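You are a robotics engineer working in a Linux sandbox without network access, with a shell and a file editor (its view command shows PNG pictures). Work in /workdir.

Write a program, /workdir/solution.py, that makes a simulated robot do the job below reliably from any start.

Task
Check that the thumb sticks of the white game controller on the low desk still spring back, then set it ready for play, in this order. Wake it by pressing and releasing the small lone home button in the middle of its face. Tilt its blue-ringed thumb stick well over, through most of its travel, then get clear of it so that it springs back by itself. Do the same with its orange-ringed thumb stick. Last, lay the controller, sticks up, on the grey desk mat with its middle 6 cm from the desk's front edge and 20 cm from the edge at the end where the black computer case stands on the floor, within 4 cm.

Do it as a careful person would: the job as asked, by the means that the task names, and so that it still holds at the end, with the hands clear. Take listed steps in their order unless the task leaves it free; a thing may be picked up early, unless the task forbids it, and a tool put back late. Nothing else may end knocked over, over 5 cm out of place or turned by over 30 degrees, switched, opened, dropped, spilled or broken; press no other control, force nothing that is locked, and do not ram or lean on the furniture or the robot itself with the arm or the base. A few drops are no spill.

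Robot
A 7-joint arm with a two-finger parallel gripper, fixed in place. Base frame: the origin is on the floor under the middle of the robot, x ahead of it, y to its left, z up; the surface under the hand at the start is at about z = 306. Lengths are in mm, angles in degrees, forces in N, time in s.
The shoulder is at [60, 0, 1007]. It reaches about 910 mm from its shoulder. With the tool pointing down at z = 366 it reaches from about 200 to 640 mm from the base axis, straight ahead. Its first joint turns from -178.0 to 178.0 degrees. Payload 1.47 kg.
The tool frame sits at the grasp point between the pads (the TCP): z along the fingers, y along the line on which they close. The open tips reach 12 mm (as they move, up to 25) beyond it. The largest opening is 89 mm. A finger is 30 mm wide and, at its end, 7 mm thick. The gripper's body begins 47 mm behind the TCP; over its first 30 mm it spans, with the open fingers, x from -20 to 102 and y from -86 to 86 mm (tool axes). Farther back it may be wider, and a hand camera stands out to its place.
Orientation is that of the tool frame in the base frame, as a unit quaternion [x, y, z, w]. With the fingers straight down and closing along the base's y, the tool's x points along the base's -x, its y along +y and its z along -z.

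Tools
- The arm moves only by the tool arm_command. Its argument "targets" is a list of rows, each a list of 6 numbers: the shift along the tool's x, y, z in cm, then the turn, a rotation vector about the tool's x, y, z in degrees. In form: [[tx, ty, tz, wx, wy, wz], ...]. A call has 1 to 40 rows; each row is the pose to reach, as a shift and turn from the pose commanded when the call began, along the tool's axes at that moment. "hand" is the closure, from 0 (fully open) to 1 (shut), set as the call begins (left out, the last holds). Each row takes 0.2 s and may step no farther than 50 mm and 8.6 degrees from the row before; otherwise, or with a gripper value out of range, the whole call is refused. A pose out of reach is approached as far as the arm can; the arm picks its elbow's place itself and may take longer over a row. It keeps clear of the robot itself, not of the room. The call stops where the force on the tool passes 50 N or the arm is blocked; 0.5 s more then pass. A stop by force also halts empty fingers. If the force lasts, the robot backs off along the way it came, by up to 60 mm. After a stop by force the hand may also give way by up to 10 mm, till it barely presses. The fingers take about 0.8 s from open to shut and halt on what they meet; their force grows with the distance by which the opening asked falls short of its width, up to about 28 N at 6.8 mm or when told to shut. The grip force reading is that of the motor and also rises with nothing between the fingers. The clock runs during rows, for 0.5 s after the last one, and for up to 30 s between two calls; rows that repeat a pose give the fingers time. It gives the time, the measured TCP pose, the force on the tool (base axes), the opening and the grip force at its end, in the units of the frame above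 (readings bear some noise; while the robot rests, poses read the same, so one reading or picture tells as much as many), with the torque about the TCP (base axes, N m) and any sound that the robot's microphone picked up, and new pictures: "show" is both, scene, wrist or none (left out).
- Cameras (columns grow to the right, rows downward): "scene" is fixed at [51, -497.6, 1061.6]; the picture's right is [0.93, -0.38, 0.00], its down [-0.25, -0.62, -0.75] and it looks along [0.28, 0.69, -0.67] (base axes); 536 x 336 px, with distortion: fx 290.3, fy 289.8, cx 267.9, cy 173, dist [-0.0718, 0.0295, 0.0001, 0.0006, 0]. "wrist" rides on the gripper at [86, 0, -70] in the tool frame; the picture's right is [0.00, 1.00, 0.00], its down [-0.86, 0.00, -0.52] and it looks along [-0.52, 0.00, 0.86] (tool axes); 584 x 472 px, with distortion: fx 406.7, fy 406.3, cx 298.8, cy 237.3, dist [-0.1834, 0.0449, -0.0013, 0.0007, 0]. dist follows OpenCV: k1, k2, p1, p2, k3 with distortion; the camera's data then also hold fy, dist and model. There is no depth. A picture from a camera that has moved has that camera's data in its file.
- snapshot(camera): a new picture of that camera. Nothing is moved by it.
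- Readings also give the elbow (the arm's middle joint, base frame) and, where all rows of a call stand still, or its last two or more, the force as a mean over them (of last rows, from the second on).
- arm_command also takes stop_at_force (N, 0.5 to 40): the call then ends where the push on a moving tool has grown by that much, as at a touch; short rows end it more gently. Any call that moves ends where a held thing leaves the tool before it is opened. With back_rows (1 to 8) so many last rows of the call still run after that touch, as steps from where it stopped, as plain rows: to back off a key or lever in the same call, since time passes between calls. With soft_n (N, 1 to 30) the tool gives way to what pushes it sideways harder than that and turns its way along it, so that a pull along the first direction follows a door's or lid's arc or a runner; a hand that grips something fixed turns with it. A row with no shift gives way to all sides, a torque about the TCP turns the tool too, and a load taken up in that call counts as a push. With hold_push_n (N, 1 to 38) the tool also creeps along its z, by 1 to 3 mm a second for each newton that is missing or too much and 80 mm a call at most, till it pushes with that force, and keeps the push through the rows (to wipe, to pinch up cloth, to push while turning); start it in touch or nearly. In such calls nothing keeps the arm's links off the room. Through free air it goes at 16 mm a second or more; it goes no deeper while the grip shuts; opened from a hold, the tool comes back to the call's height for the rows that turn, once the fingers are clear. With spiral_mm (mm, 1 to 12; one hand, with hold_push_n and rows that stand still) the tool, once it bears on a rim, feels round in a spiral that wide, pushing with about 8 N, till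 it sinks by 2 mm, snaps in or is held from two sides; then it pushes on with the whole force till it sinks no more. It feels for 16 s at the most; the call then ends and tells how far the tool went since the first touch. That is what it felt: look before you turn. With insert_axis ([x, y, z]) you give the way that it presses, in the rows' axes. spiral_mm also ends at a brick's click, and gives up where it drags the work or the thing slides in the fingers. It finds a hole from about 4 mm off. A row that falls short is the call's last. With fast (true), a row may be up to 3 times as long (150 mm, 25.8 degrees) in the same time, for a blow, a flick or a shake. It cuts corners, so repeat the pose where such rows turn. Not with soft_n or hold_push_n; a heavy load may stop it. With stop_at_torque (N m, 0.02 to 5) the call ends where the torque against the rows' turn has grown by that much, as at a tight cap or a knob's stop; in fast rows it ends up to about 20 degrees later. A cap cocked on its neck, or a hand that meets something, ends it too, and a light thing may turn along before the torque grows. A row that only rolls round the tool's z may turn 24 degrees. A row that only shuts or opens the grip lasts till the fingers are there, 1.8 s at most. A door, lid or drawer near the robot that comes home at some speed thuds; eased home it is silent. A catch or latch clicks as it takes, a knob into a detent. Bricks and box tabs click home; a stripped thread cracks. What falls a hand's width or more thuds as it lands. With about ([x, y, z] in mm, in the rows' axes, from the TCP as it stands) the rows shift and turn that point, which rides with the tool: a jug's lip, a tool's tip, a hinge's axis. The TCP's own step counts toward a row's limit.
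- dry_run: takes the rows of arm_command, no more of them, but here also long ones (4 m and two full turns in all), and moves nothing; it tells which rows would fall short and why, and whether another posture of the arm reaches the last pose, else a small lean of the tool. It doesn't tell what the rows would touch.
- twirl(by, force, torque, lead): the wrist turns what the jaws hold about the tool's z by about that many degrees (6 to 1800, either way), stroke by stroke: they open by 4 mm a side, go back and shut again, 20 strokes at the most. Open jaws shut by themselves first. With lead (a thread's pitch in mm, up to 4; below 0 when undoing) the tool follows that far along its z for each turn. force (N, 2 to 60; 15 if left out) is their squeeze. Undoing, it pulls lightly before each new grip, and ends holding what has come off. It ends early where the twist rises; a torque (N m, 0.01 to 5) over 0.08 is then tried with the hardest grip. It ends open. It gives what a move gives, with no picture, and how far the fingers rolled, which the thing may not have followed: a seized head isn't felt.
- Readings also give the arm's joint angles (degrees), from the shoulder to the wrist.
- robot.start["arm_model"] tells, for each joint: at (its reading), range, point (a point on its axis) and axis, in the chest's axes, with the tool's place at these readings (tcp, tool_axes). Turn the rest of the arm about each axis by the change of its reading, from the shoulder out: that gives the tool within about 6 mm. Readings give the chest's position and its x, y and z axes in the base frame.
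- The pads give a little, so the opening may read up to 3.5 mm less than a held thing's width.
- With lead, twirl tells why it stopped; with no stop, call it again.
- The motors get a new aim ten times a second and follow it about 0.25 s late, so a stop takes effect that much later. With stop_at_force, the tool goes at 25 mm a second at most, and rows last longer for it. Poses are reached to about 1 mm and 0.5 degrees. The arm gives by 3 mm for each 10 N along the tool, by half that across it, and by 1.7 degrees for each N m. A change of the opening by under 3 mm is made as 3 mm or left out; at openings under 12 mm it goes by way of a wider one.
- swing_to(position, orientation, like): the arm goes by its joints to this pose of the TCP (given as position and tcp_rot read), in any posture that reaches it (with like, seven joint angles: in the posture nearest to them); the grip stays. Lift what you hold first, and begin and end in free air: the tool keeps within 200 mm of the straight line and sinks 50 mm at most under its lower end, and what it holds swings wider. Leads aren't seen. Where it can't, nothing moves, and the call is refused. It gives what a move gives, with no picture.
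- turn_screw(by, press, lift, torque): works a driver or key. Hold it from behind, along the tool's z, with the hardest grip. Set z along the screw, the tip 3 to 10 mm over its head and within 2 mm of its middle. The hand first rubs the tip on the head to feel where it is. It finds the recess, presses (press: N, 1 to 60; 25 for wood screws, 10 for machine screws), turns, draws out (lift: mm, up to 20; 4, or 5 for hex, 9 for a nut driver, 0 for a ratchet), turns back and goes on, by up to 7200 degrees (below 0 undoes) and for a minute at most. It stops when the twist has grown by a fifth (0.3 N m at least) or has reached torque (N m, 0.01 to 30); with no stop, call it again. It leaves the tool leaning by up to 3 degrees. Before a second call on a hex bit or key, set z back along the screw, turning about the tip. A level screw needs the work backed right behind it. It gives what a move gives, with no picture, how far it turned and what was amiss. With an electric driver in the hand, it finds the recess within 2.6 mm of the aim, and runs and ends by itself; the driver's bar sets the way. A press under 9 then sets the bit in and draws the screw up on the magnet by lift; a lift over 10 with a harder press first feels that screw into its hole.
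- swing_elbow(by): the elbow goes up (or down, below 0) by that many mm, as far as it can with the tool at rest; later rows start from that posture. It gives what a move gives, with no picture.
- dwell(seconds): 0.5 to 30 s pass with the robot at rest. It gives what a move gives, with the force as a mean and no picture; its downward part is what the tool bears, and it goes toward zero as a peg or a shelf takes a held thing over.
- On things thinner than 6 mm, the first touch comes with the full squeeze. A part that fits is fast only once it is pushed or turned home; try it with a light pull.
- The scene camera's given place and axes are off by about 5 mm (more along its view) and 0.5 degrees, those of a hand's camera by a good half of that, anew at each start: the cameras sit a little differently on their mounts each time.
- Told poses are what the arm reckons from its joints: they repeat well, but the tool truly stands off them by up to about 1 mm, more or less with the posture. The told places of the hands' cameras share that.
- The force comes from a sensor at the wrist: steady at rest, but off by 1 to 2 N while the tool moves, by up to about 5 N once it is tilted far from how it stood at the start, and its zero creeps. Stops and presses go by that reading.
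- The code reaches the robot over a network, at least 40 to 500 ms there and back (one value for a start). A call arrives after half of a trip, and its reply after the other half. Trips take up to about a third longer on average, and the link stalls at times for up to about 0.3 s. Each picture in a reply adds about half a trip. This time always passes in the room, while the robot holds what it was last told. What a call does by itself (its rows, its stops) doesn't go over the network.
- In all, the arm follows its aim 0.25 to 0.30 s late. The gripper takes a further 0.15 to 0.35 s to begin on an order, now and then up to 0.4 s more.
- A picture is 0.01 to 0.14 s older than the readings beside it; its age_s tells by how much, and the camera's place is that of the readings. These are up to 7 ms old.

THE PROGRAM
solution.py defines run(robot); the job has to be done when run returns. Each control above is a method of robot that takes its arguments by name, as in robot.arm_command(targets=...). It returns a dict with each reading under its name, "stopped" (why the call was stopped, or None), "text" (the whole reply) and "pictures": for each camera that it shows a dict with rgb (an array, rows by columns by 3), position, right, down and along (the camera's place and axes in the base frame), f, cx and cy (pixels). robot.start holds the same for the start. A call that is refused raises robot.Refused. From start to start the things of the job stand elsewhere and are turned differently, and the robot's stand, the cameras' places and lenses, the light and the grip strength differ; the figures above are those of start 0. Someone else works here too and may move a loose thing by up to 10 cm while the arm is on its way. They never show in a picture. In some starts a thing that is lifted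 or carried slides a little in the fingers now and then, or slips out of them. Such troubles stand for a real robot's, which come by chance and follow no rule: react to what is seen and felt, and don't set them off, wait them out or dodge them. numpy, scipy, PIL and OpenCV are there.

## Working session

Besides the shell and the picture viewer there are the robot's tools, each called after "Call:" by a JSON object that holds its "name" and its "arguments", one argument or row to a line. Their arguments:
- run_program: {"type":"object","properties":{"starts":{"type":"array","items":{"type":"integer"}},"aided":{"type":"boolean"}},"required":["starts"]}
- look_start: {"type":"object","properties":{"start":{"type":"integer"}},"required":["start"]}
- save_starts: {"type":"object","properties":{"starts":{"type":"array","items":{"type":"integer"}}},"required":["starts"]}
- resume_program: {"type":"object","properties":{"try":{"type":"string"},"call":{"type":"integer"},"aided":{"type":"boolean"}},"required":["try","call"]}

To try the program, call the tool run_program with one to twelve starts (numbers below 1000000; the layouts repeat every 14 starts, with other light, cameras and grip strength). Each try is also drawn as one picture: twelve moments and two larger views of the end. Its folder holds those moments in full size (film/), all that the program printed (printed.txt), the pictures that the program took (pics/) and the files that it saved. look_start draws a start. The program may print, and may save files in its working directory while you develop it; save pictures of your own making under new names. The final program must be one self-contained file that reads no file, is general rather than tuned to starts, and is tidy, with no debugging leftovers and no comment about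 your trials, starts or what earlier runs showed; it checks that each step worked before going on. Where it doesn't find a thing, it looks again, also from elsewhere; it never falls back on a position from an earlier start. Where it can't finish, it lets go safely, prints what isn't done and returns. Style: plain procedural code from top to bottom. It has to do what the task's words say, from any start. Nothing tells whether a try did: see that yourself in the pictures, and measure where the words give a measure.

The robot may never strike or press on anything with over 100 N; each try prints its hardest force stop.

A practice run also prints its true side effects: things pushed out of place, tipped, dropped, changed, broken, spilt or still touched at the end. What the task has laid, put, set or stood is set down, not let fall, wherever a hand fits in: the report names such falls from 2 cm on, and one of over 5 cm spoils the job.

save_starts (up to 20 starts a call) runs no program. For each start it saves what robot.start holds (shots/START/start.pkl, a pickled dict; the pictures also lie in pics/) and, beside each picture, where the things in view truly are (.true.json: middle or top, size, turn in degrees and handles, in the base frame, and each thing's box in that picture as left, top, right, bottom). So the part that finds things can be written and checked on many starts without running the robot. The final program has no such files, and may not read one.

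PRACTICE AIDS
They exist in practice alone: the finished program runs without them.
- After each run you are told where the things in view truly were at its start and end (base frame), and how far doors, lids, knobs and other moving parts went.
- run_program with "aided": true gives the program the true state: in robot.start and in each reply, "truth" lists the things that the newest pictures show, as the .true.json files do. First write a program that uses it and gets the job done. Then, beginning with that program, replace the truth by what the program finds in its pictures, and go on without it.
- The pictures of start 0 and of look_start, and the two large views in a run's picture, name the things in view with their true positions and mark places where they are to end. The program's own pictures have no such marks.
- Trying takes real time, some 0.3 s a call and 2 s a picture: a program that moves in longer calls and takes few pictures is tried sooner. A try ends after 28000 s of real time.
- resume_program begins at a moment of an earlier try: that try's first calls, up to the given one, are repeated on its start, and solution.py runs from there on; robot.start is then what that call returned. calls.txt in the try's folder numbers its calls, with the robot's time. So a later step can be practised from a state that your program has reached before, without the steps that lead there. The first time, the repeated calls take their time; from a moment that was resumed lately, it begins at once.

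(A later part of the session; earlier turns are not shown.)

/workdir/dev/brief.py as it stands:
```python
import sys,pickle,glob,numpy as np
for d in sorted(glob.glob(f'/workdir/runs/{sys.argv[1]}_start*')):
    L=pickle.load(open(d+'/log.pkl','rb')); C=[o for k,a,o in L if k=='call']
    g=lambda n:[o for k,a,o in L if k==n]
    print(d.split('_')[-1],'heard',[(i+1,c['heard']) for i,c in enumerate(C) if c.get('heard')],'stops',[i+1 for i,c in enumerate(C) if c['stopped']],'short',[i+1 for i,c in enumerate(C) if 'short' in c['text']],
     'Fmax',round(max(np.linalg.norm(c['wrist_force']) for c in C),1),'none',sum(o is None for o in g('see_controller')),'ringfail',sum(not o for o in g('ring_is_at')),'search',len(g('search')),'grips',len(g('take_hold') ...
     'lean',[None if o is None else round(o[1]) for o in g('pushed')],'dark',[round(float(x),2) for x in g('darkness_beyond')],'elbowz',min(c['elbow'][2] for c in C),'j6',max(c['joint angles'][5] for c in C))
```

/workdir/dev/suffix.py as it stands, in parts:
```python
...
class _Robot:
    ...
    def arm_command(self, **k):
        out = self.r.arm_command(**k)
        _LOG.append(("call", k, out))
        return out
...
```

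Call:
{"name": "run_program", "arguments": {
  "starts": [20,50,251,252,253,254,255,256]
}}

```text
start 20: the program ran to its end; ended at 118 s after 49 calls; force stops 0; side effects: none; picture: runs/014_start20/film.png
truly, at the start (base frame, mm): controller home button middle [464.0, 147.0, 351.0], slid to -0.0 (shut 0.0, open 2.0); blue thumb stick middle [433.0, 159.0, 360.0], turned to -0.0 degrees (shut 0.0, open 22.0); orange thumb stick middle [473.0, 118.0, 360.0], turned to -0.0 degrees (shut 0.0, open 22.0); game controller middle [445.0, 127.0, 330.0], turned -45.0 degrees; desk mat top [559.0, 14.0, 309.0], turned -45.0 degrees; controller one button middle [487.0, 102.0, 351.0], slid to -0.0 (shut 0.0, open 2.0); controller three button middle [488.0, 114.0, 351.0], slid to -0.0 (shut 0.0, open 2.0); controller two button middle [499.0, 103.0, 351.0], slid to -0.0 (shut 0.0, open 2.0); controller four button middle [500.0, 115.0, 351.0], slid to -0.0 (shut 0.0, open 2.0); direction pad middle [426.0, 178.0, 351.0], slid to -0.0 (shut 0.0, open 2.0); next bumper middle [505.0, 132.0, 346.0], slid to -0.0 (shut 0.0, open 1.0); back bumper middle [449.0, 188.0, 346.0], slid to -0.0 (shut 0.0, open 1.0); monitor screen middle [581.0, 283.0, 524.0], turned to -0.0 degrees (shut -4.0, open 15.0); second alt key middle [512.0, 167.0, 332.0], slid to -0.0 (shut 0.0, open 4.0); function key middle [529.0, 150.0, 332.0], slid to -0.0 (shut 0.0, open 4.0); second control key middle [546.0, 132.0, 332.0], slid to -0.0 (shut 0.0, open 4.0)
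truly, at the end (base frame, mm): controller home button middle [559.0, 53.0, 351.0], slid to -0.0 (shut 0.0, open 2.0); blue thumb stick middle [528.0, 65.0, 360.0], turned to -0.2 degrees (shut 0.0, open 22.0); orange thumb stick middle [568.0, 25.0, 360.0], turned to -0.1 degrees (shut 0.0, open 22.0); game controller middle [540.0, 34.0, 330.0], turned -44.0 degrees; desk mat top [559.0, 14.0, 309.0], turned -45.0 degrees; direction pad middle [520.0, 84.0, 351.0], slid to -0.0 (shut 0.0, open 2.0); back bumper middle [543.0, 95.0, 346.0], slid to -0.0 (shut 0.0, open 1.0); controller three button middle [583.0, 21.0, 351.0], slid to -0.0 (shut 0.0, open 2.0); controller one button middle [583.0, 9.0, 351.0], slid to -0.0 (shut 0.0, open 2.0); controller four button middle [595.0, 22.0, 351.0], slid to -0.0 (shut 0.0, open 2.0); brake trigger middle [544.0, 101.0, 337.0], slid to -0.0 (shut 0.0, open 4.0); controller two button middle [595.0, 10.0, 351.0], slid to -0.0 (shut 0.0, open 2.0); next bumper middle [601.0, 39.0, 346.0], slid to -0.0 (shut 0.0, open 1.0); down arrow key middle [579.0, 98.0, 332.0], slid to -0.0 (shut 0.0, open 4.0); back arrow key middle [566.0, 111.0, 332.0], slid to -0.0 (shut 0.0, open 4.0); forward arrow key middle [592.0, 85.0, 332.0], slid to -0.0 (shut 0.0, open 4.0)
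truly, parts that move: controller home button slides from 0 (shut) to 2 (open) mm: -0 at the start, -0 to -0 on the way, -0 at the end; blue thumb stick turns from 0 (shut) to 22 (open) degrees: -0 at the start, -0.9 to 22 on the way, -0.2 at the end; orange thumb stick turns from 0 (shut) to 22 (open) degrees: -0 at the start, -1.4 to 22 on the way, -0.1 at the end; controller one button slides from 0 (shut) to 2 (open) mm: -0 at the start, -0 to -0 on the way, -0 at the end; controller three button slides from 0 (shut) to 2 (open) mm: -0 at the start, -0 to -0 on the way, -0 at the end; controller two button slides from 0 (shut) to 2 (open) mm: -0 at the start, -0 to -0 on the way, -0 at the end; controller four button slides from 0 (shut) to 2 (open) mm: -0 at the start, -0 to -0 on the way, -0 at the end; direction pad slides from 0 (shut) to 2 (open) mm: -0 at the start, -0 to -0 on the way, -0 at the end
Done: the controller is awake, both sticks spring back, and it lies at its place.

start 50: the program ran to its end; ended at 110 s after 50 calls; force stops 0; side effects: none; picture: runs/014_start50/film.png
truly, at the start (base frame, mm): blue thumb stick middle [468.0, 194.0, 360.0], turned to -0.0 degrees (shut 0.0, open 22.0); orange thumb stick middle [508.0, 154.0, 360.0], turned to -0.0 degrees (shut 0.0, open 22.0); game controller middle [480.0, 163.0, 330.0], turned -45.0 degrees; desk mat top [594.0, 50.0, 309.0], turned -45.0 degrees; headset middle [321.0, 396.0, 370.0], turned -45.0 degrees; lamp cord middle [152.0, 455.0, 359.0]; control key middle [419.0, 336.0, 332.0], slid to -0.0 (shut 0.0, open 4.0); shift key middle [439.0, 342.0, 333.0], slid to -0.0 (shut 0.0, open 4.0); menu key middle [435.0, 319.0, 332.0], slid to -0.0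 (shut 0.0, open 4.0); caps lock key middle [449.0, 358.0, 334.0], slid to -0.0 (shut 0.0, open 4.0); tab key middle [461.0, 373.0, 335.0], slid to -0.0 (shut 0.0, open 4.0); alt key middle [451.0, 303.0, 332.0], slid to -0.0 (shut 0.0, open 4.0); letter z key middle [460.0, 320.0, 333.0], slid to -0.0 (shut 0.0, open 4.0); letter a key middle [467.0, 340.0, 334.0], slid to -0.0 (shut 0.0, open 4.0); accent key middle [471.0, 389.0, 336.0], slid to -0.0 (shut 0.0, open 4.0); letter q key middle [477.0, 356.0, 335.0], slid to -0.0 (shut 0.0, open 4.0)
truly, at the end (base frame, mm): controller home button middle [593.0, 89.0, 351.0], slid to -0.0 (shut 0.0, open 2.0); blue thumb stick middle [562.0, 100.0, 360.0], turned to -0.2 degrees (shut 0.0, open 22.0); orange thumb stick middle [603.0, 60.0, 360.0], turned to -0.1 degrees (shut 0.0, open 22.0); game controller middle [574.0, 69.0, 330.0], turned -45.0 degrees; desk mat top [594.0, 50.0, 309.0], turned -45.0 degrees; direction pad middle [555.0, 119.0, 351.0], slid to -0.0 (shut 0.0, open 2.0); back bumper middle [578.0, 130.0, 346.0], slid to -0.0 (shut 0.0, open 1.0); controller three button middle [618.0, 56.0, 351.0], slid to -0.0 (shut 0.0, open 2.0); controller one button middle [617.0, 44.0, 351.0], slid to -0.0 (shut 0.0, open 2.0); controller four button middle [630.0, 57.0, 351.0], slid to -0.0 (shut 0.0, open 2.0); brake trigger middle [579.0, 136.0, 337.0], slid to -0.0 (shut 0.0, open 4.0); controller two button middle [629.0, 45.0, 351.0], slid to -0.0 (shut 0.0, open 2.0); next bumper middle [635.0, 74.0, 346.0], slid to -0.0 (shut 0.0, open 1.0); down arrow key middle [614.0, 133.0, 332.0], slid to -0.0 (shut 0.0, open 4.0); back arrow key middle [601.0, 147.0, 332.0], slid to -0.0 (shut 0.0, open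 4.0); forward arrow key middle [627.0, 120.0, 332.0], slid to -0.0 (shut 0.0, open 4.0)
truly, parts that move: blue thumb stick turns from 0 (shut) to 22 (open) degrees: -0 at the start, -1.2 to 20.2 on the way, -0.2 at the end; orange thumb stick turns from 0 (shut) to 22 (open) degrees: -0 at the start, -1.4 to 21.9 on the way, -0.1 at the end; control key slides from 0 (shut) to 4 (open) mm: -0 at the start, -0 to -0 on the way, -0 at the end; shift key slides from 0 (shut) to 4 (open) mm: -0 at the start, -0 to -0 on the way, -0 at the end; menu key slides from 0 (shut) to 4 (open) mm: -0 at the start, -0 to -0 on the way, -0 at the end; caps lock key slides from 0 (shut) to 4 (open) mm: -0 at the start, -0 to -0 on the way, -0 at the end; tab key slides from 0 (shut) to 4 (open) mm: -0 at the start, -0 to -0 on the way, -0 at the end; alt key slides from 0 (shut) to 4 (open) mm: -0 at the start, -0 to -0 on the way, -0 at the end
Done: the controller is awake, both sticks spring back, and it lies at its place.

start 251: the program ran to its end; ended at 120 s after 52 calls; force stops 0; side effects: none; picture: runs/014_start251/film.png
truly, at the start (base frame, mm): blue thumb stick middle [468.0, 194.0, 360.0], turned to -0.0 degrees (shut 0.0, open 22.0); orange thumb stick middle [508.0, 153.0, 360.0], turned to -0.0 degrees (shut 0.0, open 22.0); game controller middle [480.0, 163.0, 330.0], turned -45.0 degrees; desk mat top [594.0, 49.0, 309.0], turned -45.0 degrees; controller one button middle [522.0, 137.0, 351.0], slid to -0.0 (shut 0.0, open 2.0); controller two button middle [535.0, 138.0, 351.0], slid to -0.0 (shut 0.0, open 2.0); controller three button middle [523.0, 149.0, 351.0], slid to -0.0 (shut 0.0, open 2.0); controller four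 button middle [535.0, 150.0, 351.0], slid to -0.0 (shut 0.0, open 2.0); next bumper middle [541.0, 167.0, 346.0], slid to -0.0 (shut 0.0, open 1.0); throttle trigger middle [547.0, 167.0, 337.0], slid to -0.0 (shut 0.0, open 4.0); direction pad middle [461.0, 213.0, 351.0], slid to -0.0 (shut 0.0, open 2.0); forward arrow key middle [627.0, 120.0, 332.0], slid to -0.0 (shut 0.0, open 4.0); keypad zero key middle [643.0, 103.0, 332.0], slid to -0.0 (shut 0.0, open 4.0); down arrow key middle [614.0, 133.0, 332.0], slid to -0.0 (shut 0.0, open 4.0); decimal key middle [656.0, 90.0, 332.0], slid to -0.0 (shut 0.0, open 4.0); back arrow key middle [601.0, 147.0, 332.0], slid to -0.0 (shut 0.0, open 4.0)
truly, at the end (base frame, mm): controller home button middle [595.0, 90.0, 351.0], slid to -0.0 (shut 0.0, open 2.0); blue thumb stick middle [564.0, 101.0, 360.0], turned to -0.1 degrees (shut 0.0, open 22.0); orange thumb stick middle [604.0, 61.0, 360.0], turned to -0.1 degrees (shut 0.0, open 22.0); game controller middle [576.0, 70.0, 330.0], turned -45.0 degrees; desk mat top [594.0, 50.0, 309.0], turned -45.0 degrees; direction pad middle [557.0, 121.0, 351.0], slid to -0.0 (shut 0.0, open 2.0); back bumper middle [580.0, 131.0, 346.0], slid to -0.0 (shut 0.0, open 1.0); controller three button middle [619.0, 57.0, 351.0], slid to -0.0 (shut 0.0, open 2.0); controller one button middle [618.0, 45.0, 351.0], slid to -0.0 (shut 0.0, open 2.0); controller four button middle [631.0, 58.0, 351.0], slid to -0.0 (shut 0.0, open 2.0); brake trigger middle [580.0, 137.0, 337.0], slid to -0.0 (shut 0.0, open 4.0); controller two button middle [630.0, 46.0, 351.0], slid to -0.0 (shut 0.0, open 2.0); next bumper middle [636.0, 75.0, 346.0], slid to -0.0 (shut 0.0, open 1.0);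 back arrow key middle [601.0, 147.0, 332.0], slid to -0.0 (shut 0.0, open 4.0); down arrow key middle [614.0, 133.0, 332.0], slid to -0.0 (shut 0.0, open 4.0); forward arrow key middle [627.0, 120.0, 332.0], slid to -0.0 (shut 0.0, open 4.0)
truly, parts that move: blue thumb stick turns from 0 (shut) to 22 (open) degrees: -0 at the start, -1.3 to 22 on the way, -0.1 at the end; orange thumb stick turns from 0 (shut) to 22 (open) degrees: -0 at the start, -1.5 to 22 on the way, -0.1 at the end; controller one button slides from 0 (shut) to 2 (open) mm: -0 at the start, -0 to -0 on the way, -0 at the end; controller two button slides from 0 (shut) to 2 (open) mm: -0 at the start, -0 to -0 on the way, -0 at the end; controller three button slides from 0 (shut) to 2 (open) mm: -0 at the start, -0 to -0 on the way, -0 at the end; controller four button slides from 0 (shut) to 2 (open) mm: -0 at the start, -0 to -0 on the way, -0 at the end; next bumper slides from 0 (shut) to 1 (open) mm: -0 at the start, -0 to -0 on the way, -0 at the end; throttle trigger slides from 0 (shut) to 4 (open) mm: -0 at the start, -0 to -0 on the way, -0 at the end
Done: the controller is awake, both sticks spring back, and it lies at its place.

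start 252: the program ran to its end; ended at 115 s after 52 calls; force stops 0; side effects: none; picture: runs/014_start252/film.png
truly, at the start (base frame, mm): controller home button middle [464.0, 146.0, 351.0], slid to -0.0 (shut 0.0, open 2.0); blue thumb stick middle [433.0, 158.0, 360.0], turned to -0.0 degrees (shut 0.0, open 22.0); orange thumb stick middle [473.0, 118.0, 360.0], turned to -0.0 degrees (shut 0.0, open 22.0); game controller middle [445.0, 127.0, 330.0], turned -45.0 degrees; desk mat top [559.0, 14.0, 309.0], turned -45.0 degrees; direction pad middle [426.0, 177.0, 351.0], slid to -0.0 (shut 0.0, open 2.0); back bumper middle [449.0, 188.0, 346.0], slid to -0.0 (shut 0.0, open 1.0); headset volume wheel middle [303.0, 267.0, 336.0], turned to 120.0 degrees (shut 0.0, open 240.0); brake trigger middle [450.0, 194.0, 337.0], slid to -0.0 (shut 0.0, open 4.0); headset middle [286.0, 361.0, 370.0], turned -45.0 degrees; alt key middle [416.0, 267.0, 332.0], slid to -0.0 (shut 0.0, open 4.0); menu key middle [400.0, 284.0, 332.0], slid to -0.0 (shut 0.0, open 4.0); controller one button middle [487.0, 102.0, 351.0], slid to -0.0 (shut 0.0, open 2.0); space key middle [464.0, 217.0, 332.0], slid to -0.0 (shut 0.0, open 4.0); control key middle [384.0, 300.0, 332.0], slid to -0.0 (shut 0.0, open 4.0); monitor screen middle [581.0, 283.0, 524.0], turned to -0.0 degrees (shut -4.0, open 15.0)
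truly, at the end (base frame, mm): controller home button middle [559.0, 54.0, 351.0], slid to -0.0 (shut 0.0, open 2.0); blue thumb stick middle [528.0, 66.0, 360.0], turned to -0.2 degrees (shut 0.0, open 22.0); orange thumb stick middle [569.0, 26.0, 360.0], turned to -0.0 degrees (shut 0.0, open 22.0); game controller middle [540.0, 35.0, 330.0], turned -45.0 degrees; desk mat top [559.0, 14.0, 309.0], turned -45.0 degrees; direction pad middle [521.0, 85.0, 351.0], slid to -0.0 (shut 0.0, open 2.0); back bumper middle [544.0, 96.0, 346.0], slid to -0.0 (shut 0.0, open 1.0); controller three button middle [583.0, 22.0, 351.0], slid to -0.0 (shut 0.0, open 2.0); controller one button middle [583.0, 10.0, 351.0], slid to -0.0 (shut 0.0, open 2.0); controller four button middle [595.0, 23.0, 351.0], slid to -0.0 (shut 0.0, open 2.0); brake trigger middle [544.0, 102.0, 337.0], slid to -0.0 (shut 0.0, open 4.0); controller two button middle [595.0, 11.0, 351.0], slid to -0.0 (shut 0.0, open 2.0); next bumper middle [601.0, 39.0, 346.0], slid to -0.0 (shut 0.0, open 1.0); back arrow key middle [566.0, 111.0, 332.0], slid to -0.0 (shut 0.0, open 4.0); down arrow key middle [579.0, 98.0, 332.0], slid to -0.0 (shut 0.0, open 4.0); forward arrow key middle [592.0, 84.0, 332.0], slid to -0.0 (shut 0.0, open 4.0)
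truly, parts that move: controller home button slides from 0 (shut) to 2 (open) mm: -0 at the start, -0 to 1.5 on the way, -0 at the end; blue thumb stick turns from 0 (shut) to 22 (open) degrees: -0 at the start, -1 to 21.7 on the way, -0.2 at the end; orange thumb stick turns from 0 (shut) to 22 (open) degrees: -0 at the start, -1.7 to 22 on the way, -0 at the end; direction pad slides from 0 (shut) to 2 (open) mm: -0 at the start, -0 to -0 on the way, -0 at the end; back bumper slides from 0 (shut) to 1 (open) mm: -0 at the start, -0 to -0 on the way, -0 at the end; headset volume wheel turns from 0 (shut) to 240 (open) degrees: 120 at the start, 120 to 120 on the way, 120 at the end; brake trigger slides from 0 (shut) to 4 (open) mm: -0 at the start, -0 to -0 on the way, -0 at the end; alt key slides from 0 (shut) to 4 (open) mm: -0 at the start, -0 to -0 on the way, -0 at the end
Done: the controller is awake, both sticks spring back, and it lies at its place.

start 253: the program ran to its end; ended at 112 s after 51 calls; force stops 0; side effects: none; picture: runs/014_start253/film.png
truly, at the start (base frame, mm): controller home button middle [464.0, 217.0, 351.0], slid to -0.0 (shut 0.0, open 2.0); blue thumb stick middle [433.0, 229.0, 360.0], turned to -0.0 degrees (shut 0.0, open 22.0); orange thumb stick middle [473.0, 189.0, 360.0], turned to -0.0 degrees (shut 0.0, open 22.0); game controller middle [445.0, 198.0, 330.0], turned -45.0 degrees; desk mat top [559.0, 85.0, 309.0], turned -45.0 degrees; direction pad middle [426.0, 248.0, 351.0], slid to -0.0 (shut 0.0, open 2.0); headset middle [286.0, 431.0, 370.0], turned -45.0 degrees; back bumper middle [449.0, 259.0, 346.0], slid to -0.0 (shut 0.0, open 1.0); menu key middle [400.0,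 355.0, 332.0], slid to -0.0 (shut 0.0, open 4.0); alt key middle [416.0, 338.0, 332.0], slid to -0.0 (shut 0.0, open 4.0); control key middle [383.0, 371.0, 332.0], slid to -0.0 (shut 0.0, open 4.0); brake trigger middle [449.0, 265.0, 337.0], slid to -0.0 (shut 0.0, open 4.0); monitor screen middle [581.0, 354.0, 524.0], turned to -0.0 degrees (shut -4.0, open 15.0); letter z key middle [424.0, 356.0, 333.0], slid to -0.0 (shut 0.0, open 4.0); shift key middle [403.0, 378.0, 333.0], slid to -0.0 (shut 0.0, open 4.0); letter x key middle [437.0, 342.0, 333.0], slid to -0.0 (shut 0.0, open 4.0)
truly, at the end (base frame, mm): controller home button middle [559.0, 126.0, 351.0], slid to -0.0 (shut 0.0, open 2.0); blue thumb stick middle [528.0, 138.0, 360.0], turned to -0.0 degrees (shut 0.0, open 22.0); orange thumb stick middle [568.0, 98.0, 360.0], turned to 0.0 degrees (shut 0.0, open 22.0); game controller middle [540.0, 107.0, 330.0], turned -45.0 degrees; desk mat top [559.0, 85.0, 309.0], turned -45.0 degrees; direction pad middle [521.0, 157.0, 351.0], slid to -0.0 (shut 0.0, open 2.0); back bumper middle [544.0, 168.0, 346.0], slid to -0.0 (shut 0.0, open 1.0); controller three button middle [583.0, 93.0, 351.0], slid to -0.0 (shut 0.0, open 2.0); controller one button middle [583.0, 81.0, 351.0], slid to -0.0 (shut 0.0, open 2.0); controller four button middle [595.0, 94.0, 351.0], slid to -0.0 (shut 0.0, open 2.0); brake trigger middle [545.0, 174.0, 337.0], slid to -0.0 (shut 0.0, open 4.0); controller two button middle [595.0, 82.0, 351.0], slid to -0.0 (shut 0.0, open 2.0); next bumper middle [601.0, 111.0, 346.0], slid to -0.0 (shut 0.0, open 1.0); back arrow key middle [566.0, 182.0, 332.0], slid to -0.0 (shut 0.0, open 4.0); down arrow key middle [579.0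, 169.0, 332.0], slid to -0.0 (shut 0.0, open 4.0); forward arrow key middle [592.0, 155.0, 332.0], slid to -0.0 (shut 0.0, open 4.0)
truly, parts that move: controller home button slides from 0 (shut) to 2 (open) mm: -0 at the start, -0 to -0 on the way, -0 at the end; blue thumb stick turns from 0 (shut) to 22 (open) degrees: -0 at the start, -1.7 to 22 on the way, -0 at the end; orange thumb stick turns from 0 (shut) to 22 (open) degrees: -0 at the start, -0 to 22 on the way, 0 at the end; direction pad slides from 0 (shut) to 2 (open) mm: -0 at the start, -0 to -0 on the way, -0 at the end; back bumper slides from 0 (shut) to 1 (open) mm: -0 at the start, -0 to -0 on the way, -0 at the end; menu key slides from 0 (shut) to 4 (open) mm: -0 at the start, -0 to -0 on the way, -0 at the end; alt key slides from 0 (shut) to 4 (open) mm: -0 at the start, -0 to -0 on the way, -0 at the end; control key slides from 0 (shut) to 4 (open) mm: -0 at the start, -0 to -0 on the way, -0 at the end
Done: the controller is awake, both sticks spring back, and it lies at its place.

start 254: the program ran to its end; ended at 132 s after 52 calls; force stops 0; side effects: none; picture: runs/014_start254/film.png
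truly, at the start (base frame, mm): controller home button middle [499.0, 182.0, 351.0], slid to -0.0 (shut 0.0, open 2.0); blue thumb stick middle [468.0, 194.0, 360.0], turned to -0.0 degrees (shut 0.0, open 22.0); orange thumb stick middle [508.0, 154.0, 360.0], turned to -0.0 degrees (shut 0.0, open 22.0); game controller middle [480.0, 163.0, 330.0], turned -45.0 degrees; desk mat top [594.0, 50.0, 309.0], turned -45.0 degrees; controller one button middle [522.0, 137.0, 351.0], slid to -0.0 (shut 0.0, open 2.0); controller three button middle [523.0, 149.0, 351.0], slid to -0.0 (shut 0.0, open 2.0); controller two button middle [534.0, 138.0, 351.0], slid to -0.0 (shut 0.0, open 2.0); direction pad middle [461.0, 213.0, 351.0], slid to -0.0 (shut 0.0, open 2.0); controller four button middle [535.0, 150.0, 351.0], slid to -0.0 (shut 0.0, open 2.0); next bumper middle [541.0, 167.0, 346.0], slid to -0.0 (shut 0.0, open 1.0); back bumper middle [484.0, 223.0, 346.0], slid to -0.0 (shut 0.0, open 1.0); throttle trigger middle [547.0, 168.0, 337.0], slid to -0.0 (shut 0.0, open 4.0); brake trigger middle [485.0, 230.0, 337.0], slid to -0.0 (shut 0.0, open 4.0); second alt key middle [548.0, 202.0, 332.0], slid to -0.0 (shut 0.0, open 4.0); function key middle [564.0, 185.0, 332.0], slid to -0.0 (shut 0.0, open 4.0)
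truly, at the end (base frame, mm): controller home button middle [595.0, 89.0, 351.0], slid to -0.0 (shut 0.0, open 2.0); blue thumb stick middle [564.0, 101.0, 360.0], turned to -0.2 degrees (shut 0.0, open 22.0); orange thumb stick middle [604.0, 61.0, 360.0], turned to -0.1 degrees (shut 0.0, open 22.0); game controller middle [576.0, 70.0, 330.0], turned -45.0 degrees; desk mat top [594.0, 50.0, 309.0], turned -45.0 degrees; direction pad middle [557.0, 120.0, 351.0], slid to -0.0 (shut 0.0, open 2.0); back bumper middle [580.0, 130.0, 346.0], slid to -0.0 (shut 0.0, open 1.0); controller three button middle [619.0, 57.0, 351.0], slid to -0.0 (shut 0.0, open 2.0); controller one button middle [619.0, 45.0, 351.0], slid to -0.0 (shut 0.0, open 2.0); controller four button middle [631.0, 57.0, 351.0], slid to -0.0 (shut 0.0, open 2.0); brake trigger middle [580.0, 137.0, 337.0], slid to -0.0 (shut 0.0, open 4.0); controller two button middle [631.0, 45.0, 351.0], slid to -0.0 (shut 0.0, open 2.0); next bumper middle [637.0, 74.0, 346.0], slid to -0.0 (shut 0.0, open 1.0); down arrow key middle [614.0, 133.0, 332.0], slid to -0.0 (shut 0.0, open 4.0); back arrow key middle [601.0, 147.0, 332.0], slid to -0.0 (shut 0.0, open 4.0); forward arrow key middle [627.0, 120.0, 332.0], slid to -0.0 (shut 0.0, open 4.0)
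truly, parts that move: controller home button slides from 0 (shut) to 2 (open) mm: -0 at the start, -0 to 1.5 on the way, -0 at the end; blue thumb stick turns from 0 (shut) to 22 (open) degrees: -0 at the start, -1.1 to 22 on the way, -0.2 at the end; orange thumb stick turns from 0 (shut) to 22 (open) degrees: -0 at the start, -1.4 to 22 on the way, -0.1 at the end; controller one button slides from 0 (shut) to 2 (open) mm: -0 at the start, -0 to -0 on the way, -0 at the end; controller three button slides from 0 (shut) to 2 (open) mm: -0 at the start, -0 to -0 on the way, -0 at the end; controller two button slides from 0 (shut) to 2 (open) mm: -0 at the start, -0 to -0 on the way, -0 at the end; direction pad slides from 0 (shut) to 2 (open) mm: -0 at the start, -0 to -0 on the way, -0 at the end; controller four button slides from 0 (shut) to 2 (open) mm: -0 at the start, -0 to -0 on the way, -0 at the end
Done: the controller is awake, both sticks spring back, and it lies at its place.

start 255: the program ran to its end; ended at 142 s after 56 calls; force stops 0; side effects: none; picture: runs/014_start255/film.png
truly, at the start (base frame, mm): controller home button middle [464.0, 147.0, 351.0], slid to -0.0 (shut 0.0, open 2.0); blue thumb stick middle [433.0, 159.0, 360.0], turned to -0.0 degrees (shut 0.0, open 22.0); orange thumb stick middle [473.0, 118.0, 360.0], turned to -0.0 degrees (shut 0.0, open 22.0); game controller middle [445.0, 127.0, 330.0], turned -45.0 degrees; desk mat top [559.0, 14.0, 309.0], turned -45.0 degrees; headset middle [286.0, 361.0, 370.0], turned -45.0 degrees; webcam middle [547.0, 329.0, 695.0], turned -45.0 degrees; webcam head middle [543.0, 324.0, 739.0], turned to -0.0 degrees (shut -60.0, open 60.0); lamp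 cord middle [116.0, 420.0, 359.0]; accent key middle [435.0, 354.0, 336.0], slid to -0.0 (shut 0.0, open 4.0); tab key middle [425.0, 338.0, 335.0], slid to -0.0 (shut 0.0, open 4.0); escape key middle [451.0, 369.0, 337.0], slid to -0.0 (shut 0.0, open 4.0); caps lock key middle [413.0, 323.0, 334.0], slid to -0.0 (shut 0.0, open 4.0); control key middle [383.0, 301.0, 332.0], slid to -0.0 (shut 0.0, open 4.0); shift key middle [403.0, 307.0, 333.0], slid to -0.0 (shut 0.0, open 4.0); one key middle [448.0, 340.0, 336.0], slid to -0.0 (shut 0.0, open 4.0)
truly, at the end (base frame, mm): controller home button middle [559.0, 55.0, 351.0], slid to -0.0 (shut 0.0, open 2.0); blue thumb stick middle [528.0, 66.0, 360.0], turned to -0.1 degrees (shut 0.0, open 22.0); orange thumb stick middle [569.0, 26.0, 360.0], turned to -0.1 degrees (shut 0.0, open 22.0); game controller middle [540.0, 35.0, 330.0], turned -45.0 degrees; desk mat top [559.0, 14.0, 309.0], turned -45.0 degrees; direction pad middle [521.0, 86.0, 351.0], slid to -0.0 (shut 0.0, open 2.0); back bumper middle [544.0, 96.0, 346.0], slid to -0.0 (shut 0.0, open 1.0); controller three button middle [584.0, 22.0, 351.0], slid to -0.0 (shut 0.0, open 2.0); controller one button middle [583.0, 10.0, 351.0], slid to -0.0 (shut 0.0, open 2.0); controller four button middle [596.0, 23.0, 351.0], slid to -0.0 (shut 0.0, open 2.0); brake trigger middle [545.0, 103.0, 337.0], slid to -0.0 (shut 0.0, open 4.0); controller two button middle [595.0, 11.0, 351.0], slid to -0.0 (shut 0.0, open 2.0); next bumper middle [601.0, 40.0, 346.0], slid to -0.0 (shut 0.0, open 1.0); back arrow key middle [566.0, 111.0, 332.0], slid to -0.0 (shut 0.0, open 4.0); down arrow key middle [579.0, 98.0, 332.0], slid to -0.0 (shut 0.0,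 open 4.0); forward arrow key middle [592.0, 85.0, 332.0], slid to -0.0 (shut 0.0, open 4.0)
truly, parts that move: controller home button slides from 0 (shut) to 2 (open) mm: -0 at the start, -0 to 1.5 on the way, -0 at the end; blue thumb stick turns from 0 (shut) to 22 (open) degrees: -0 at the start, -1.3 to 22 on the way, -0.1 at the end; orange thumb stick turns from 0 (shut) to 22 (open) degrees: -0 at the start, -1.5 to 22 on the way, -0.1 at the end; webcam head turns from -60 (shut) to 60 (open) degrees: -0 at the start, -0 to -0 on the way, -0 at the end; accent key slides from 0 (shut) to 4 (open) mm: -0 at the start, -0 to -0 on the way, -0 at the end; tab key slides from 0 (shut) to 4 (open) mm: -0 at the start, -0 to -0 on the way, -0 at the end; escape key slides from 0 (shut) to 4 (open) mm: -0 at the start, -0 to -0 on the way, -0 at the end; caps lock key slides from 0 (shut) to 4 (open) mm: -0 at the start, -0 to -0 on the way, -0 at the end
Done: the controller is awake, both sticks spring back, and it lies at its place.

start 256: the program ran to its end; ended at 121 s after 53 calls; force stops 0; side effects: none; picture: runs/014_start256/film.png
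truly, at the start (base frame, mm): controller home button middle [464.0, 217.0, 351.0], slid to -0.0 (shut 0.0, open 2.0); blue thumb stick middle [433.0, 229.0, 360.0], turned to -0.0 degrees (shut 0.0, open 22.0); orange thumb stick middle [473.0, 189.0, 360.0], turned to -0.0 degrees (shut 0.0, open 22.0); game controller middle [445.0, 198.0, 330.0], turned -45.0 degrees; desk mat top [559.0, 85.0, 309.0], turned -45.0 degrees; controller one button middle [487.0, 173.0, 351.0], slid to -0.0 (shut 0.0, open 2.0); controller two button middle [499.0, 173.0, 351.0], slid to -0.0 (shut 0.0, open 2.0); controller three button middle [488.0, 185.0, 351.0], slid to -0.0 (shut 0.0, open 2.0); controller four button middle [500.0, 185.0, 351.0], slid to -0.0 (shut 0.0, open 2.0); next bumper middle [505.0, 202.0, 346.0], slid to -0.0 (shut 0.0, open 1.0); direction pad middle [426.0, 248.0, 351.0], slid to -0.0 (shut 0.0, open 2.0); back bumper middle [449.0, 259.0, 346.0], slid to -0.0 (shut 0.0, open 1.0); back arrow key middle [566.0, 182.0, 332.0], slid to -0.0 (shut 0.0, open 4.0); second control key middle [546.0, 202.0, 332.0], slid to -0.0 (shut 0.0, open 4.0); down arrow key middle [579.0, 169.0, 332.0], slid to -0.0 (shut 0.0, open 4.0); forward arrow key middle [591.0, 155.0, 332.0], slid to -0.0 (shut 0.0, open 4.0)
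truly, at the end (base frame, mm): controller home button middle [559.0, 126.0, 351.0], slid to -0.0 (shut 0.0, open 2.0); blue thumb stick middle [528.0, 138.0, 360.0], turned to -0.1 degrees (shut 0.0, open 22.0); orange thumb stick middle [568.0, 98.0, 360.0], turned to -0.1 degrees (shut 0.0, open 22.0); game controller middle [540.0, 107.0, 330.0], turned -45.0 degrees; desk mat top [559.0, 85.0, 309.0], turned -45.0 degrees; direction pad middle [521.0, 157.0, 351.0], slid to -0.0 (shut 0.0, open 2.0); back bumper middle [544.0, 168.0, 346.0], slid to -0.0 (shut 0.0, open 1.0); controller three button middle [583.0, 94.0, 351.0], slid to -0.0 (shut 0.0, open 2.0); controller one button middle [582.0, 82.0, 351.0], slid to -0.0 (shut 0.0, open 2.0); controller four button middle [595.0, 94.0, 351.0], slid to -0.0 (shut 0.0, open 2.0); brake trigger middle [544.0, 174.0, 337.0], slid to -0.0 (shut 0.0, open 4.0); controller two button middle [594.0, 82.0, 351.0], slid to -0.0 (shut 0.0, open 2.0); next bumper middle [601.0, 111.0, 346.0], slid to -0.0 (shut 0.0, open 1.0); back arrow key middle [566.0, 182.0, 332.0], slid to -0.0 (shut 0.0, open 4.0); down arrow key middle [579.0, 169.0, 332.0], slid to -0.0 (shut 0.0, open 4.0); forward arrow key middle [592.0, 155.0, 332.0], slid to -0.0 (shut 0.0, open 4.0)
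truly, parts that move: controller home button slides from 0 (shut) to 2 (open) mm: -0 at the start, -0 to 1.5 on the way, -0 at the end; blue thumb stick turns from 0 (shut) to 22 (open) degrees: -0 at the start, -1.5 to 22 on the way, -0.1 at the end; orange thumb stick turns from 0 (shut) to 22 (open) degrees: -0 at the start, -1.5 to 22 on the way, -0.1 at the end; controller one button slides from 0 (shut) to 2 (open) mm: -0 at the start, -0 to -0 on the way, -0 at the end; controller two button slides from 0 (shut) to 2 (open) mm: -0 at the start, -0 to -0 on the way, -0 at the end; controller three button slides from 0 (shut) to 2 (open) mm: -0 at the start, -0 to -0 on the way, -0 at the end; controller four button slides from 0 (shut) to 2 (open) mm: -0 at the start, -0 to -0 on the way, -0 at the end; next bumper slides from 0 (shut) to 1 (open) mm: -0 at the start, -0 to -0 on the way, -0 at the end
Done: the controller is awake, both sticks spring back, and it lies at its place.
```

```bash
cd /workdir && python3 dev/brief.py 014; cat dev/suffix.py; cat dev/show.py; for s in 20 253 252; do echo == $s; python3 dev/show.py 014_start$s 12 30 | cut -c1-220; done
```

```text
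start20 heard [(20, 'click'), (26, 'thud'), (32, 'thud')] stops [45] short [] Fmax 5.9 none 0 ringfail 0 search 1 grips 1 lean [19, 20] dark [0.6] elbowz 922.0 j6 22.5
start251 heard [(23, 'click'), (29, 'thud'), (35, 'thud')] stops [48] short [] Fmax 5.9 none 1 ringfail 0 search 1 grips 1 lean [19, 19] dark [0.59] elbowz 896.9 j6 26.6
start252 heard [(22, 'click'), (29, 'thud'), (35, 'thud')] stops [48] short [] Fmax 5.5 none 0 ringfail 0 search 1 grips 1 lean [20, 20] dark [0.59] elbowz 922.0 j6 22.8
start253 heard [(22, 'click'), (28, 'thud'), (34, 'thud')] stops [47] short [] Fmax 5.8 none 0 ringfail 0 search 1 grips 1 lean [20, 20] dark [0.59] elbowz 916.3 j6 21.2
start254 heard [(23, 'click'), (29, 'thud'), (35, 'thud')] stops [48] short [] Fmax 5.8 none 0 ringfail 0 search 1 grips 1 lean [20, 20] dark [0.6] elbowz 898.0 j6 28.7
start255 heard [(26, 'click'), (33, 'thud'), (39, 'thud')] stops [52] short [] Fmax 8.6 none 0 ringfail 0 search 1 grips 1 lean [20, 20] dark [0.58] elbowz 921.2 j6 24.5
start256 heard [(23, 'click'), (30, 'thud'), (36, 'thud')] stops [49] short [] Fmax 5.7 none 0 ringfail 0 search 1 grips 1 lean [20, 20] dark [0.58] elbowz 915.9 j6 21.9
start50 heard [(21, 'click'), (27, 'thud'), (33, 'thud')] stops [46] short [] Fmax 4.6 none 1 ringfail 0 search 1 grips 1 lean [19, 20] dark [0.59] elbowz 898.9 j6 27.8


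import pickle as _pickle
_run = run
_LOG = []
def _trace(name):
    f = globals()[name]
    def g(*a, **k):
        out = f(*a, **k)
        _LOG.append((name, [x for x in a if not isinstance(x, (dict, SimpleNamespace))], out))
        return out
    globals()[name] = g
for _n in ("see_controller", "ring_is_at", "see_desk_end", "darkness_beyond", "find_goal", "take_hold", "search", "calibrate", "press_home", "try_stick", "let_go"):
    _trace(_n)
_fs = fit_stick
def fit_stick(*a, **k):
    out = _fs(*a, **k)
    if k: _LOG.append(("pushed", [], out))
    return out
class _Robot:
    def __init__(self, robot):
        self.r, self.start, self.Refused = robot, robot.start, robot.Refused
    def arm_command(self, **k):
        out = self.r.arm_command(**k)
        _LOG.append(("call", k, out))
        return out
    def swing_to(self, **k):
        out = self.r.swing_to(**k)
        _LOG.append(("call", dict(targets=[[1]], **k), out))
        return out
def run(robot):
    _LOG.append(("start", [], robot.start["arm_model"]))
    try:
        _run(_Robot(robot))
    finally:
        _pickle.dump(_LOG, open("log.pkl", "wb"))
import sys,pickle,numpy as np
np.set_printoptions(precision=1,suppress=True,linewidth=200)
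L=pickle.load(open(f'/workdir/runs/{sys.argv[1]}/log.pkl','rb')); n=0
lo,hi=(int(sys.argv[2]),int(sys.argv[3])) if len(sys.argv)>2 else (0,999)
for k,a,o in L:
    if k=='call': n+=1
    if not lo<=n<=hi: continue
    if k=='call':
        if np.abs(a['targets']).max()==0 and 'hand' not in a and not o['stopped'] and not o.get('heard'): continue
        print(n,o['t'],o['position'],o['wrist_force'],o['opening'],o.get('heard',''),(o['stopped'] or '')[:70],'SHORT' if 'short' in o['text'] else '')
    elif k!='start': print('   ',k,o)
== 20
12 35.5 [434.7, 155.6, 421.9] [0.2, -0.3, -0.1] 0.0   
    see_controller [452.6 138.2 349.9 -44.9]
13 37.4 [462.6, 147.4, 402.8] [0.2, -0.2, 0.0] 0.0   
    ring_is_at True
14 39.9 [462.2, 148.5, 383.7] [0.0, -0.2, -0.1] 0.0   
    ring_is_at True
15 41.5 [462.3, 148.5, 382.4] [0.2, -0.6, 0.5] 0.0   
16 42.8 [462.3, 148.5, 381.4] [0.3, -0.7, -0.2] 0.0   
17 44.2 [462.1, 148.3, 379.5] [0.1, -0.4, -0.3] 0.0   
18 45.6 [462.3, 148.3, 378.5] [0.1, -0.5, 0.0] 0.0   
19 47.0 [462.3, 148.5, 377.8] [0.3, 0.0, 0.7] 0.0   
20 48.4 [462.2, 148.4, 376.6] [-0.2, -0.4, 2.3] 0.0 click  
21 49.8 [462.3, 148.5, 376.5] [-1.3, -0.7, 5.7] 0.0   
22 51.6 [462.5, 148.6, 403.4] [0.1, -0.6, 0.1] 0.0   
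    press_home None
23 52.9 [434.5, 155.0, 422.1] [0.1, -0.1, 0.4] 0.0   
    see_controller [452.7 138.3 349.8 -44.9]
24 54.8 [415.2, 149.5, 401.4] [0.2, -0.2, 0.2] 0.0   
    ring_is_at True
25 57.3 [414.8, 148.5, 381.9] [0.3, -0.3, 0.2] 0.0   
    ring_is_at True
26 60.3 [425.2, 158.7, 382.0] [-0.3, -0.9, -0.1] 0.0 thud  
    pushed (array([432.4, 159.1, 349.8]), np.float64(19.215321120899983))
27 62.2 [424.9, 158.7, 407.5] [0.3, -0.3, -0.3] 0.0   
28 63.6 [435.0, 155.9, 422.2] [0.5, -0.3, -0.1] 0.0   
    see_controller [453.2 139.6 349.8 -46.5]
    try_stick None
29 65.6 [435.9, 157.8, 421.7] [0.1, -0.7, 0.1] 0.0   
    see_controller [453.2 139.6 349.9 -46.5]
30 67.6 [454.2, 110.0, 401.9] [0.6, -0.4, 0.1] 0.0   
    ring_is_at True
== 253
12 33.3 [434.3, 227.6, 424.5] [0.2, -0.1, 0.1] 0.0   
    see_controller [452.8 210.  351.5 -45.1]
13 35.1 [462.2, 219.4, 403.2] [0.1, 0.4, -0.4] 0.0   
    ring_is_at True
14 37.5 [462.7, 219.7, 385.6] [-0.2, 0.1, 0.0] 0.0   
    ring_is_at True
15 38.8 [463.1, 219.6, 384.3] [0.0, 0.0, 0.0] 0.0   
16 40.1 [463.1, 219.6, 383.5] [0.1, 0.0, -0.1] 0.0   
17 41.3 [462.9, 219.9, 382.5] [-0.2, -0.1, 0.1] 0.0   
18 42.6 [463.0, 219.7, 380.3] [-0.3, 0.2, 0.1] 0.0   
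19 43.8 [463.0, 220.0, 379.6] [-0.1, 0.3, 0.4] 0.0   
20 45.1 [463.2, 219.9, 378.4] [-0.1, 0.2, 0.1] 0.0   
21 46.4 [463.1, 220.0, 377.8] [0.6, 0.3, 1.2] 0.0   
22 47.6 [463.3, 220.1, 376.8] [-0.1, 0.0, 2.2] 0.0 click  
23 48.8 [463.3, 220.1, 376.7] [-1.2, -0.5, 5.7] 0.0   
24 50.5 [463.1, 219.6, 404.6] [0.2, 0.0, 0.0] 0.0   
    press_home None
25 51.7 [435.4, 228.3, 424.1] [0.0, 0.1, -0.3] 0.0   
    see_controller [453.  209.9 351.3 -45.1]
26 53.5 [415.0, 220.9, 402.7] [0.3, 0.2, -0.3] 0.0   
    ring_is_at True
27 56.0 [415.8, 220.3, 382.4] [-0.2, 0.7, -0.1] 0.0   
    ring_is_at True
28 58.5 [424.5, 229.9, 382.4] [-0.3, -0.7, 0.3] 0.0 thud  
    pushed (array([433.9, 230.3, 351.3]), np.float64(20.447114331982384))
29 60.3 [424.9, 230.2, 407.1] [0.2, 0.3, 0.1] 0.0   
30 61.5 [435.0, 227.6, 423.9] [-0.1, 0.0, 0.2] 0.0   
    see_controller [453.3 211.8 351.  -47.1]
    try_stick None
== 252
12 34.3 [435.0, 155.3, 425.2] [-0.1, 0.3, -0.1] 0.0   
    see_controller [452.5 138.2 352.8 -45.2]
13 35.9 [462.3, 147.5, 405.4] [-0.1, 0.2, -0.2] 0.0   
    ring_is_at True
14 38.3 [462.6, 147.9, 386.8] [-0.1, 0.2, -0.3] 0.0   
    ring_is_at True
15 39.6 [462.8, 147.7, 385.6] [-0.1, 0.2, -0.2] 0.0   
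16 40.9 [462.9, 147.8, 383.8] [-0.1, 0.2, -0.1] 0.0   
17 42.1 [462.7, 147.8, 382.7] [-0.3, 0.3, -0.2] 0.0   
18 43.4 [462.8, 147.9, 381.6] [-0.3, 0.3, -0.3] 0.0   
19 44.6 [462.9, 147.9, 381.0] [-0.2, 0.4, -0.1] 0.0   
20 45.9 [462.7, 147.9, 380.1] [-0.1, 0.4, -0.2] 0.0   
21 47.1 [462.3, 147.7, 378.0] [0.2, 0.2, 0.1] 0.0   
22 48.4 [462.1, 147.8, 377.5] [-0.1, 0.2, 0.6] 0.0 click  
23 49.7 [462.2, 147.6, 376.7] [-0.8, -0.1, 2.4] 0.0   
24 51.0 [462.3, 147.7, 376.6] [-1.7, -0.3, 5.2] 0.0   
25 52.6 [461.9, 148.3, 405.5] [0.0, 0.2, -0.3] 0.0   
    press_home None
26 53.9 [435.2, 155.6, 425.5] [-0.1, 0.1, -0.3] 0.0   
    see_controller [453.  138.2 352.7 -45.2]
27 55.6 [415.0, 149.4, 404.1] [0.1, 0.2, -0.4] 0.0   
    ring_is_at True
28 58.1 [415.8, 148.6, 382.5] [0.0, 0.3, -0.2] 0.0   
    ring_is_at True
29 60.7 [424.3, 158.3, 382.5] [-0.6, -0.4, 0.0] 0.0 thud  
    pushed (array([433.5, 158.2, 352.7]), np.float64(20.287246625407626))
30 62.4 [425.3, 158.9, 406.9] [-0.1, 0.3, -0.4] 0.0   
```

View /workdir/runs/014_start253/film.png

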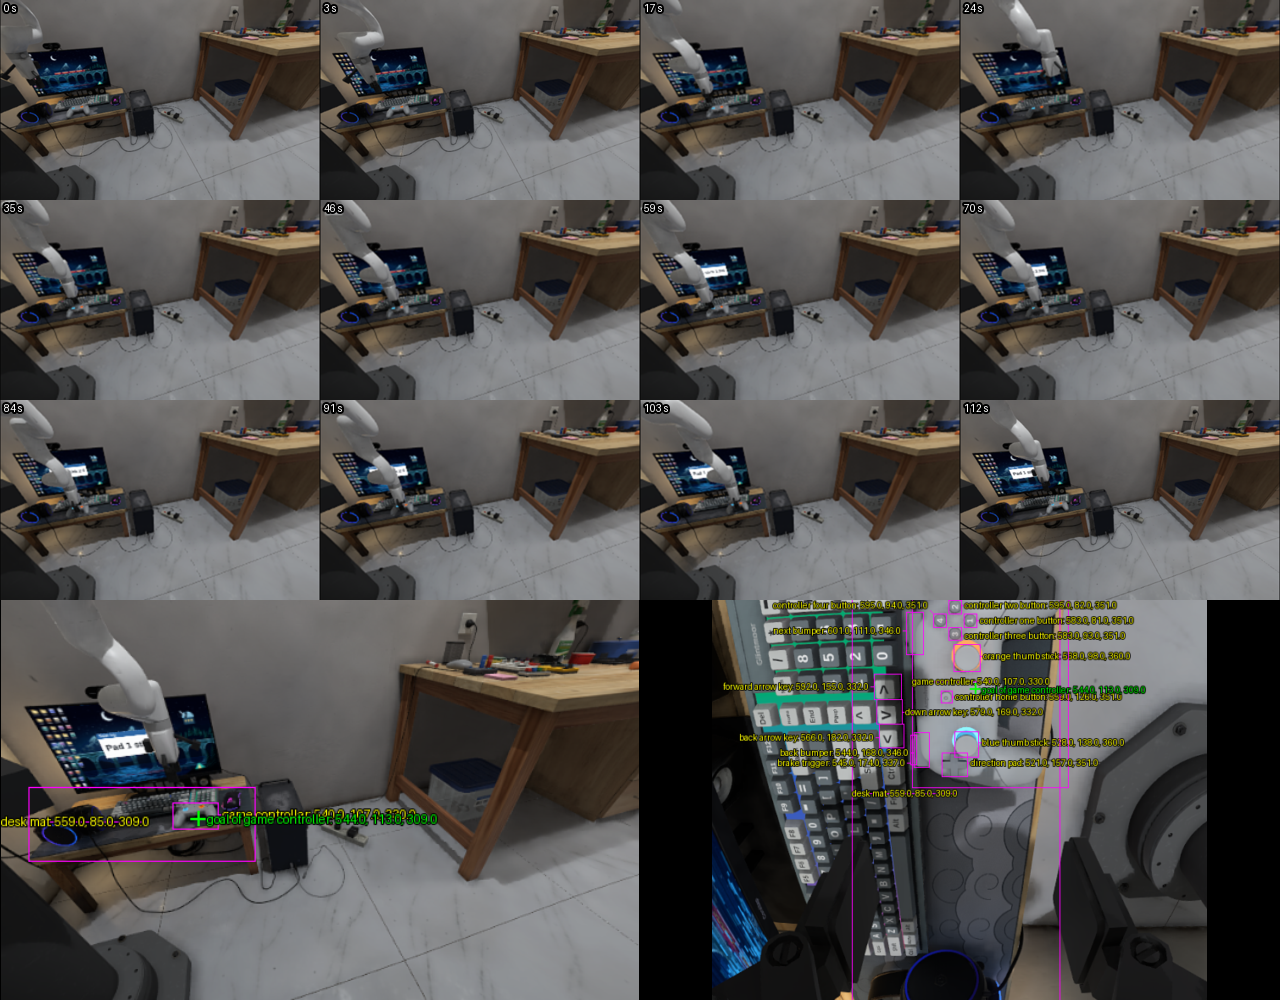

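```bash
cd /workdir && sed -n 18,28p runs/014_start253/calls.txt | cut -c1-200 && cat > solution.py <<'EOF'
import cv2
def run(robot):
    def tell(r, tag):
        for t in r.get("truth") or []:
            if "home" in str(t.get("name", t)):
                print(tag, t)
    print(robot.start["position"], robot.start["wrist_force"])
    r = robot.arm_command(targets=[[0.0] * 6] * 2, show="both")
    tell(r, "held")
    cv2.imwrite("held_scene.png", r["pictures"]["scene"]["rgb"][..., ::-1])
    r = robot.arm_command(targets=[[0, 0, -1.0 * i, 0, 0, 0] for i in range(1, 8)], show="both")
    tell(r, "lifted")
    r = robot.arm_command(targets=[[-1.0 * i, -1.5 * i, -1.0 * i, 0, 0, 0] for i in range(1, 12)], show="both")
    tell(r, "away")
    cv2.imwrite("away_scene.png", cv2.resize(r["pictures"]["scene"]["rgb"][40:240, 0:268, ::-1], None, fx=4, fy=4, interpolation=cv2.INTER_CUBIC))
EOF
```

```text
18 42.6 s arm_command
19 43.8 s arm_command
20 45.1 s arm_command
21 46.4 s arm_command
22 47.6 s arm_command
23 48.8 s arm_command
24 50.5 s arm_command
25 51.7 s arm_command
26 53.5 s arm_command
27 56.0 s arm_command
28 58.5 s arm_command
```

Call:
{"name": "resume_program", "arguments": {
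  "try": "014_start253",
  "call": 23,
  "aided": true
}}

```text
start 253: the program ran to its end; ended at 55 s after 3 calls; force stops 0; side effects: monitor screen is still touched; picture: runs/015_start253/film.png
truly, at the start (base frame, mm): controller home button middle [464.0, 217.0, 351.0], slid to -0.0 (shut 0.0, open 2.0); blue thumb stick middle [433.0, 229.0, 360.0], turned to -0.0 degrees (shut 0.0, open 22.0); orange thumb stick middle [473.0, 189.0, 360.0], turned to -0.0 degrees (shut 0.0, open 22.0); game controller middle [445.0, 198.0, 330.0], turned -45.0 degrees; desk mat top [559.0, 85.0, 309.0], turned -45.0 degrees; direction pad middle [426.0, 248.0, 351.0], slid to -0.0 (shut 0.0, open 2.0); headset middle [286.0, 431.0, 370.0], turned -45.0 degrees; back bumper middle [449.0, 259.0, 346.0], slid to -0.0 (shut 0.0, open 1.0); menu key middle [400.0, 355.0, 332.0], slid to -0.0 (shut 0.0, open 4.0); alt key middle [416.0, 338.0, 332.0], slid to -0.0 (shut 0.0, open 4.0); control key middle [383.0, 371.0, 332.0], slid to -0.0 (shut 0.0, open 4.0); brake trigger middle [449.0, 265.0, 337.0], slid to -0.0 (shut 0.0, open 4.0); monitor screen middle [581.0, 354.0, 524.0], turned to -0.0 degrees (shut -4.0, open 15.0); letter z key middle [424.0, 356.0, 333.0], slid to -0.0 (shut 0.0, open 4.0); shift key middle [403.0, 378.0, 333.0], slid to -0.0 (shut 0.0, open 4.0); letter x key middle [437.0, 342.0, 333.0], slid to -0.0 (shut 0.0, open 4.0)
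truly, at the end (base frame, mm): blue thumb stick middle [433.0, 229.0, 360.0], turned to -0.0 degrees (shut 0.0, open 22.0); game controller middle [445.0, 198.0, 330.0], turned -45.0 degrees; desk mat top [559.0, 85.0, 309.0], turned -45.0 degrees; monitor screen middle [607.0, 382.0, 533.0], turned to -0.2 degrees (shut -4.0, open 15.0); webcam middle [596.0, 449.0, 700.0], turned -45.0 degrees; monitor middle [611.0, 400.0, 423.0], turned -46.0 degrees; webcam head middle [597.0, 450.0, 745.0], turned to -0.0 degrees (shut -60.0, open 60.0); function two key middle [490.0, 399.0, 337.0], slid to -0.0 (shut 0.0, open 4.0); function one key middle [477.0, 413.0, 337.0], slid to -0.0 (shut 0.0, open 4.0); function three key middle [503.0, 386.0, 337.0], slid to -0.0 (shut 0.0, open 4.0); function four key middle [515.0, 373.0, 337.0], slid to -0.0 (shut 0.0, open 4.0); three key middle [474.0, 384.0, 336.0], slid to -0.0 (shut 0.0, open 4.0); two key middle [461.0, 398.0, 336.0], slid to -0.0 (shut 0.0, open 4.0); four key middle [487.0, 371.0, 336.0], slid to -0.0 (shut 0.0, open 4.0); escape key middle [451.0, 440.0, 337.0], slid to -0.0 (shut 0.0, open 4.0); one key middle [448.0, 411.0, 336.0], slid to -0.0 (shut 0.0, open 4.0)
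truly, parts that move: controller home button slides from 0 (shut) to 2 (open) mm: -0 at the start, -0 to 1.5 on the way, -0 at the end; blue thumb stick turns from 0 (shut) to 22 (open) degrees: -0 at the start, -0 to -0 on the way, -0 at the end; orange thumb stick turns from 0 (shut) to 22 (open) degrees: -0 at the start, -0 to -0 on the way, -0 at the end; direction pad slides from 0 (shut) to 2 (open) mm: -0 at the start, -0 to -0 on the way, -0 at the end; back bumper slides from 0 (shut) to 1 (open) mm: -0 at the start, -0 to -0 on the way, -0 at the end; menu key slides from 0 (shut) to 4 (open) mm: -0 at the start, -0 to -0 on the way, -0 at the end; alt key slides from 0 (shut) to 4 (open) mm: -0 at the start, -0 to -0 on the way, -0 at the end; control key slides from 0 (shut) to 4 (open) mm: -0 at the start, -0 to -0 on the way, -0 at the end
[463.2, 219.7, 376.7] [-1.2, -0.5, 5.7]
lifted {'name': 'controller home button', 'centre': [464.0, 217.0, 351.0], 'handles': [[464.0, 217.0, 354.0]], 'moves': 'slides', 'axis': [0.0, 0.0, -1.0], 'now': -0.0, 'shut_open': [0.0, 2.0]}
```

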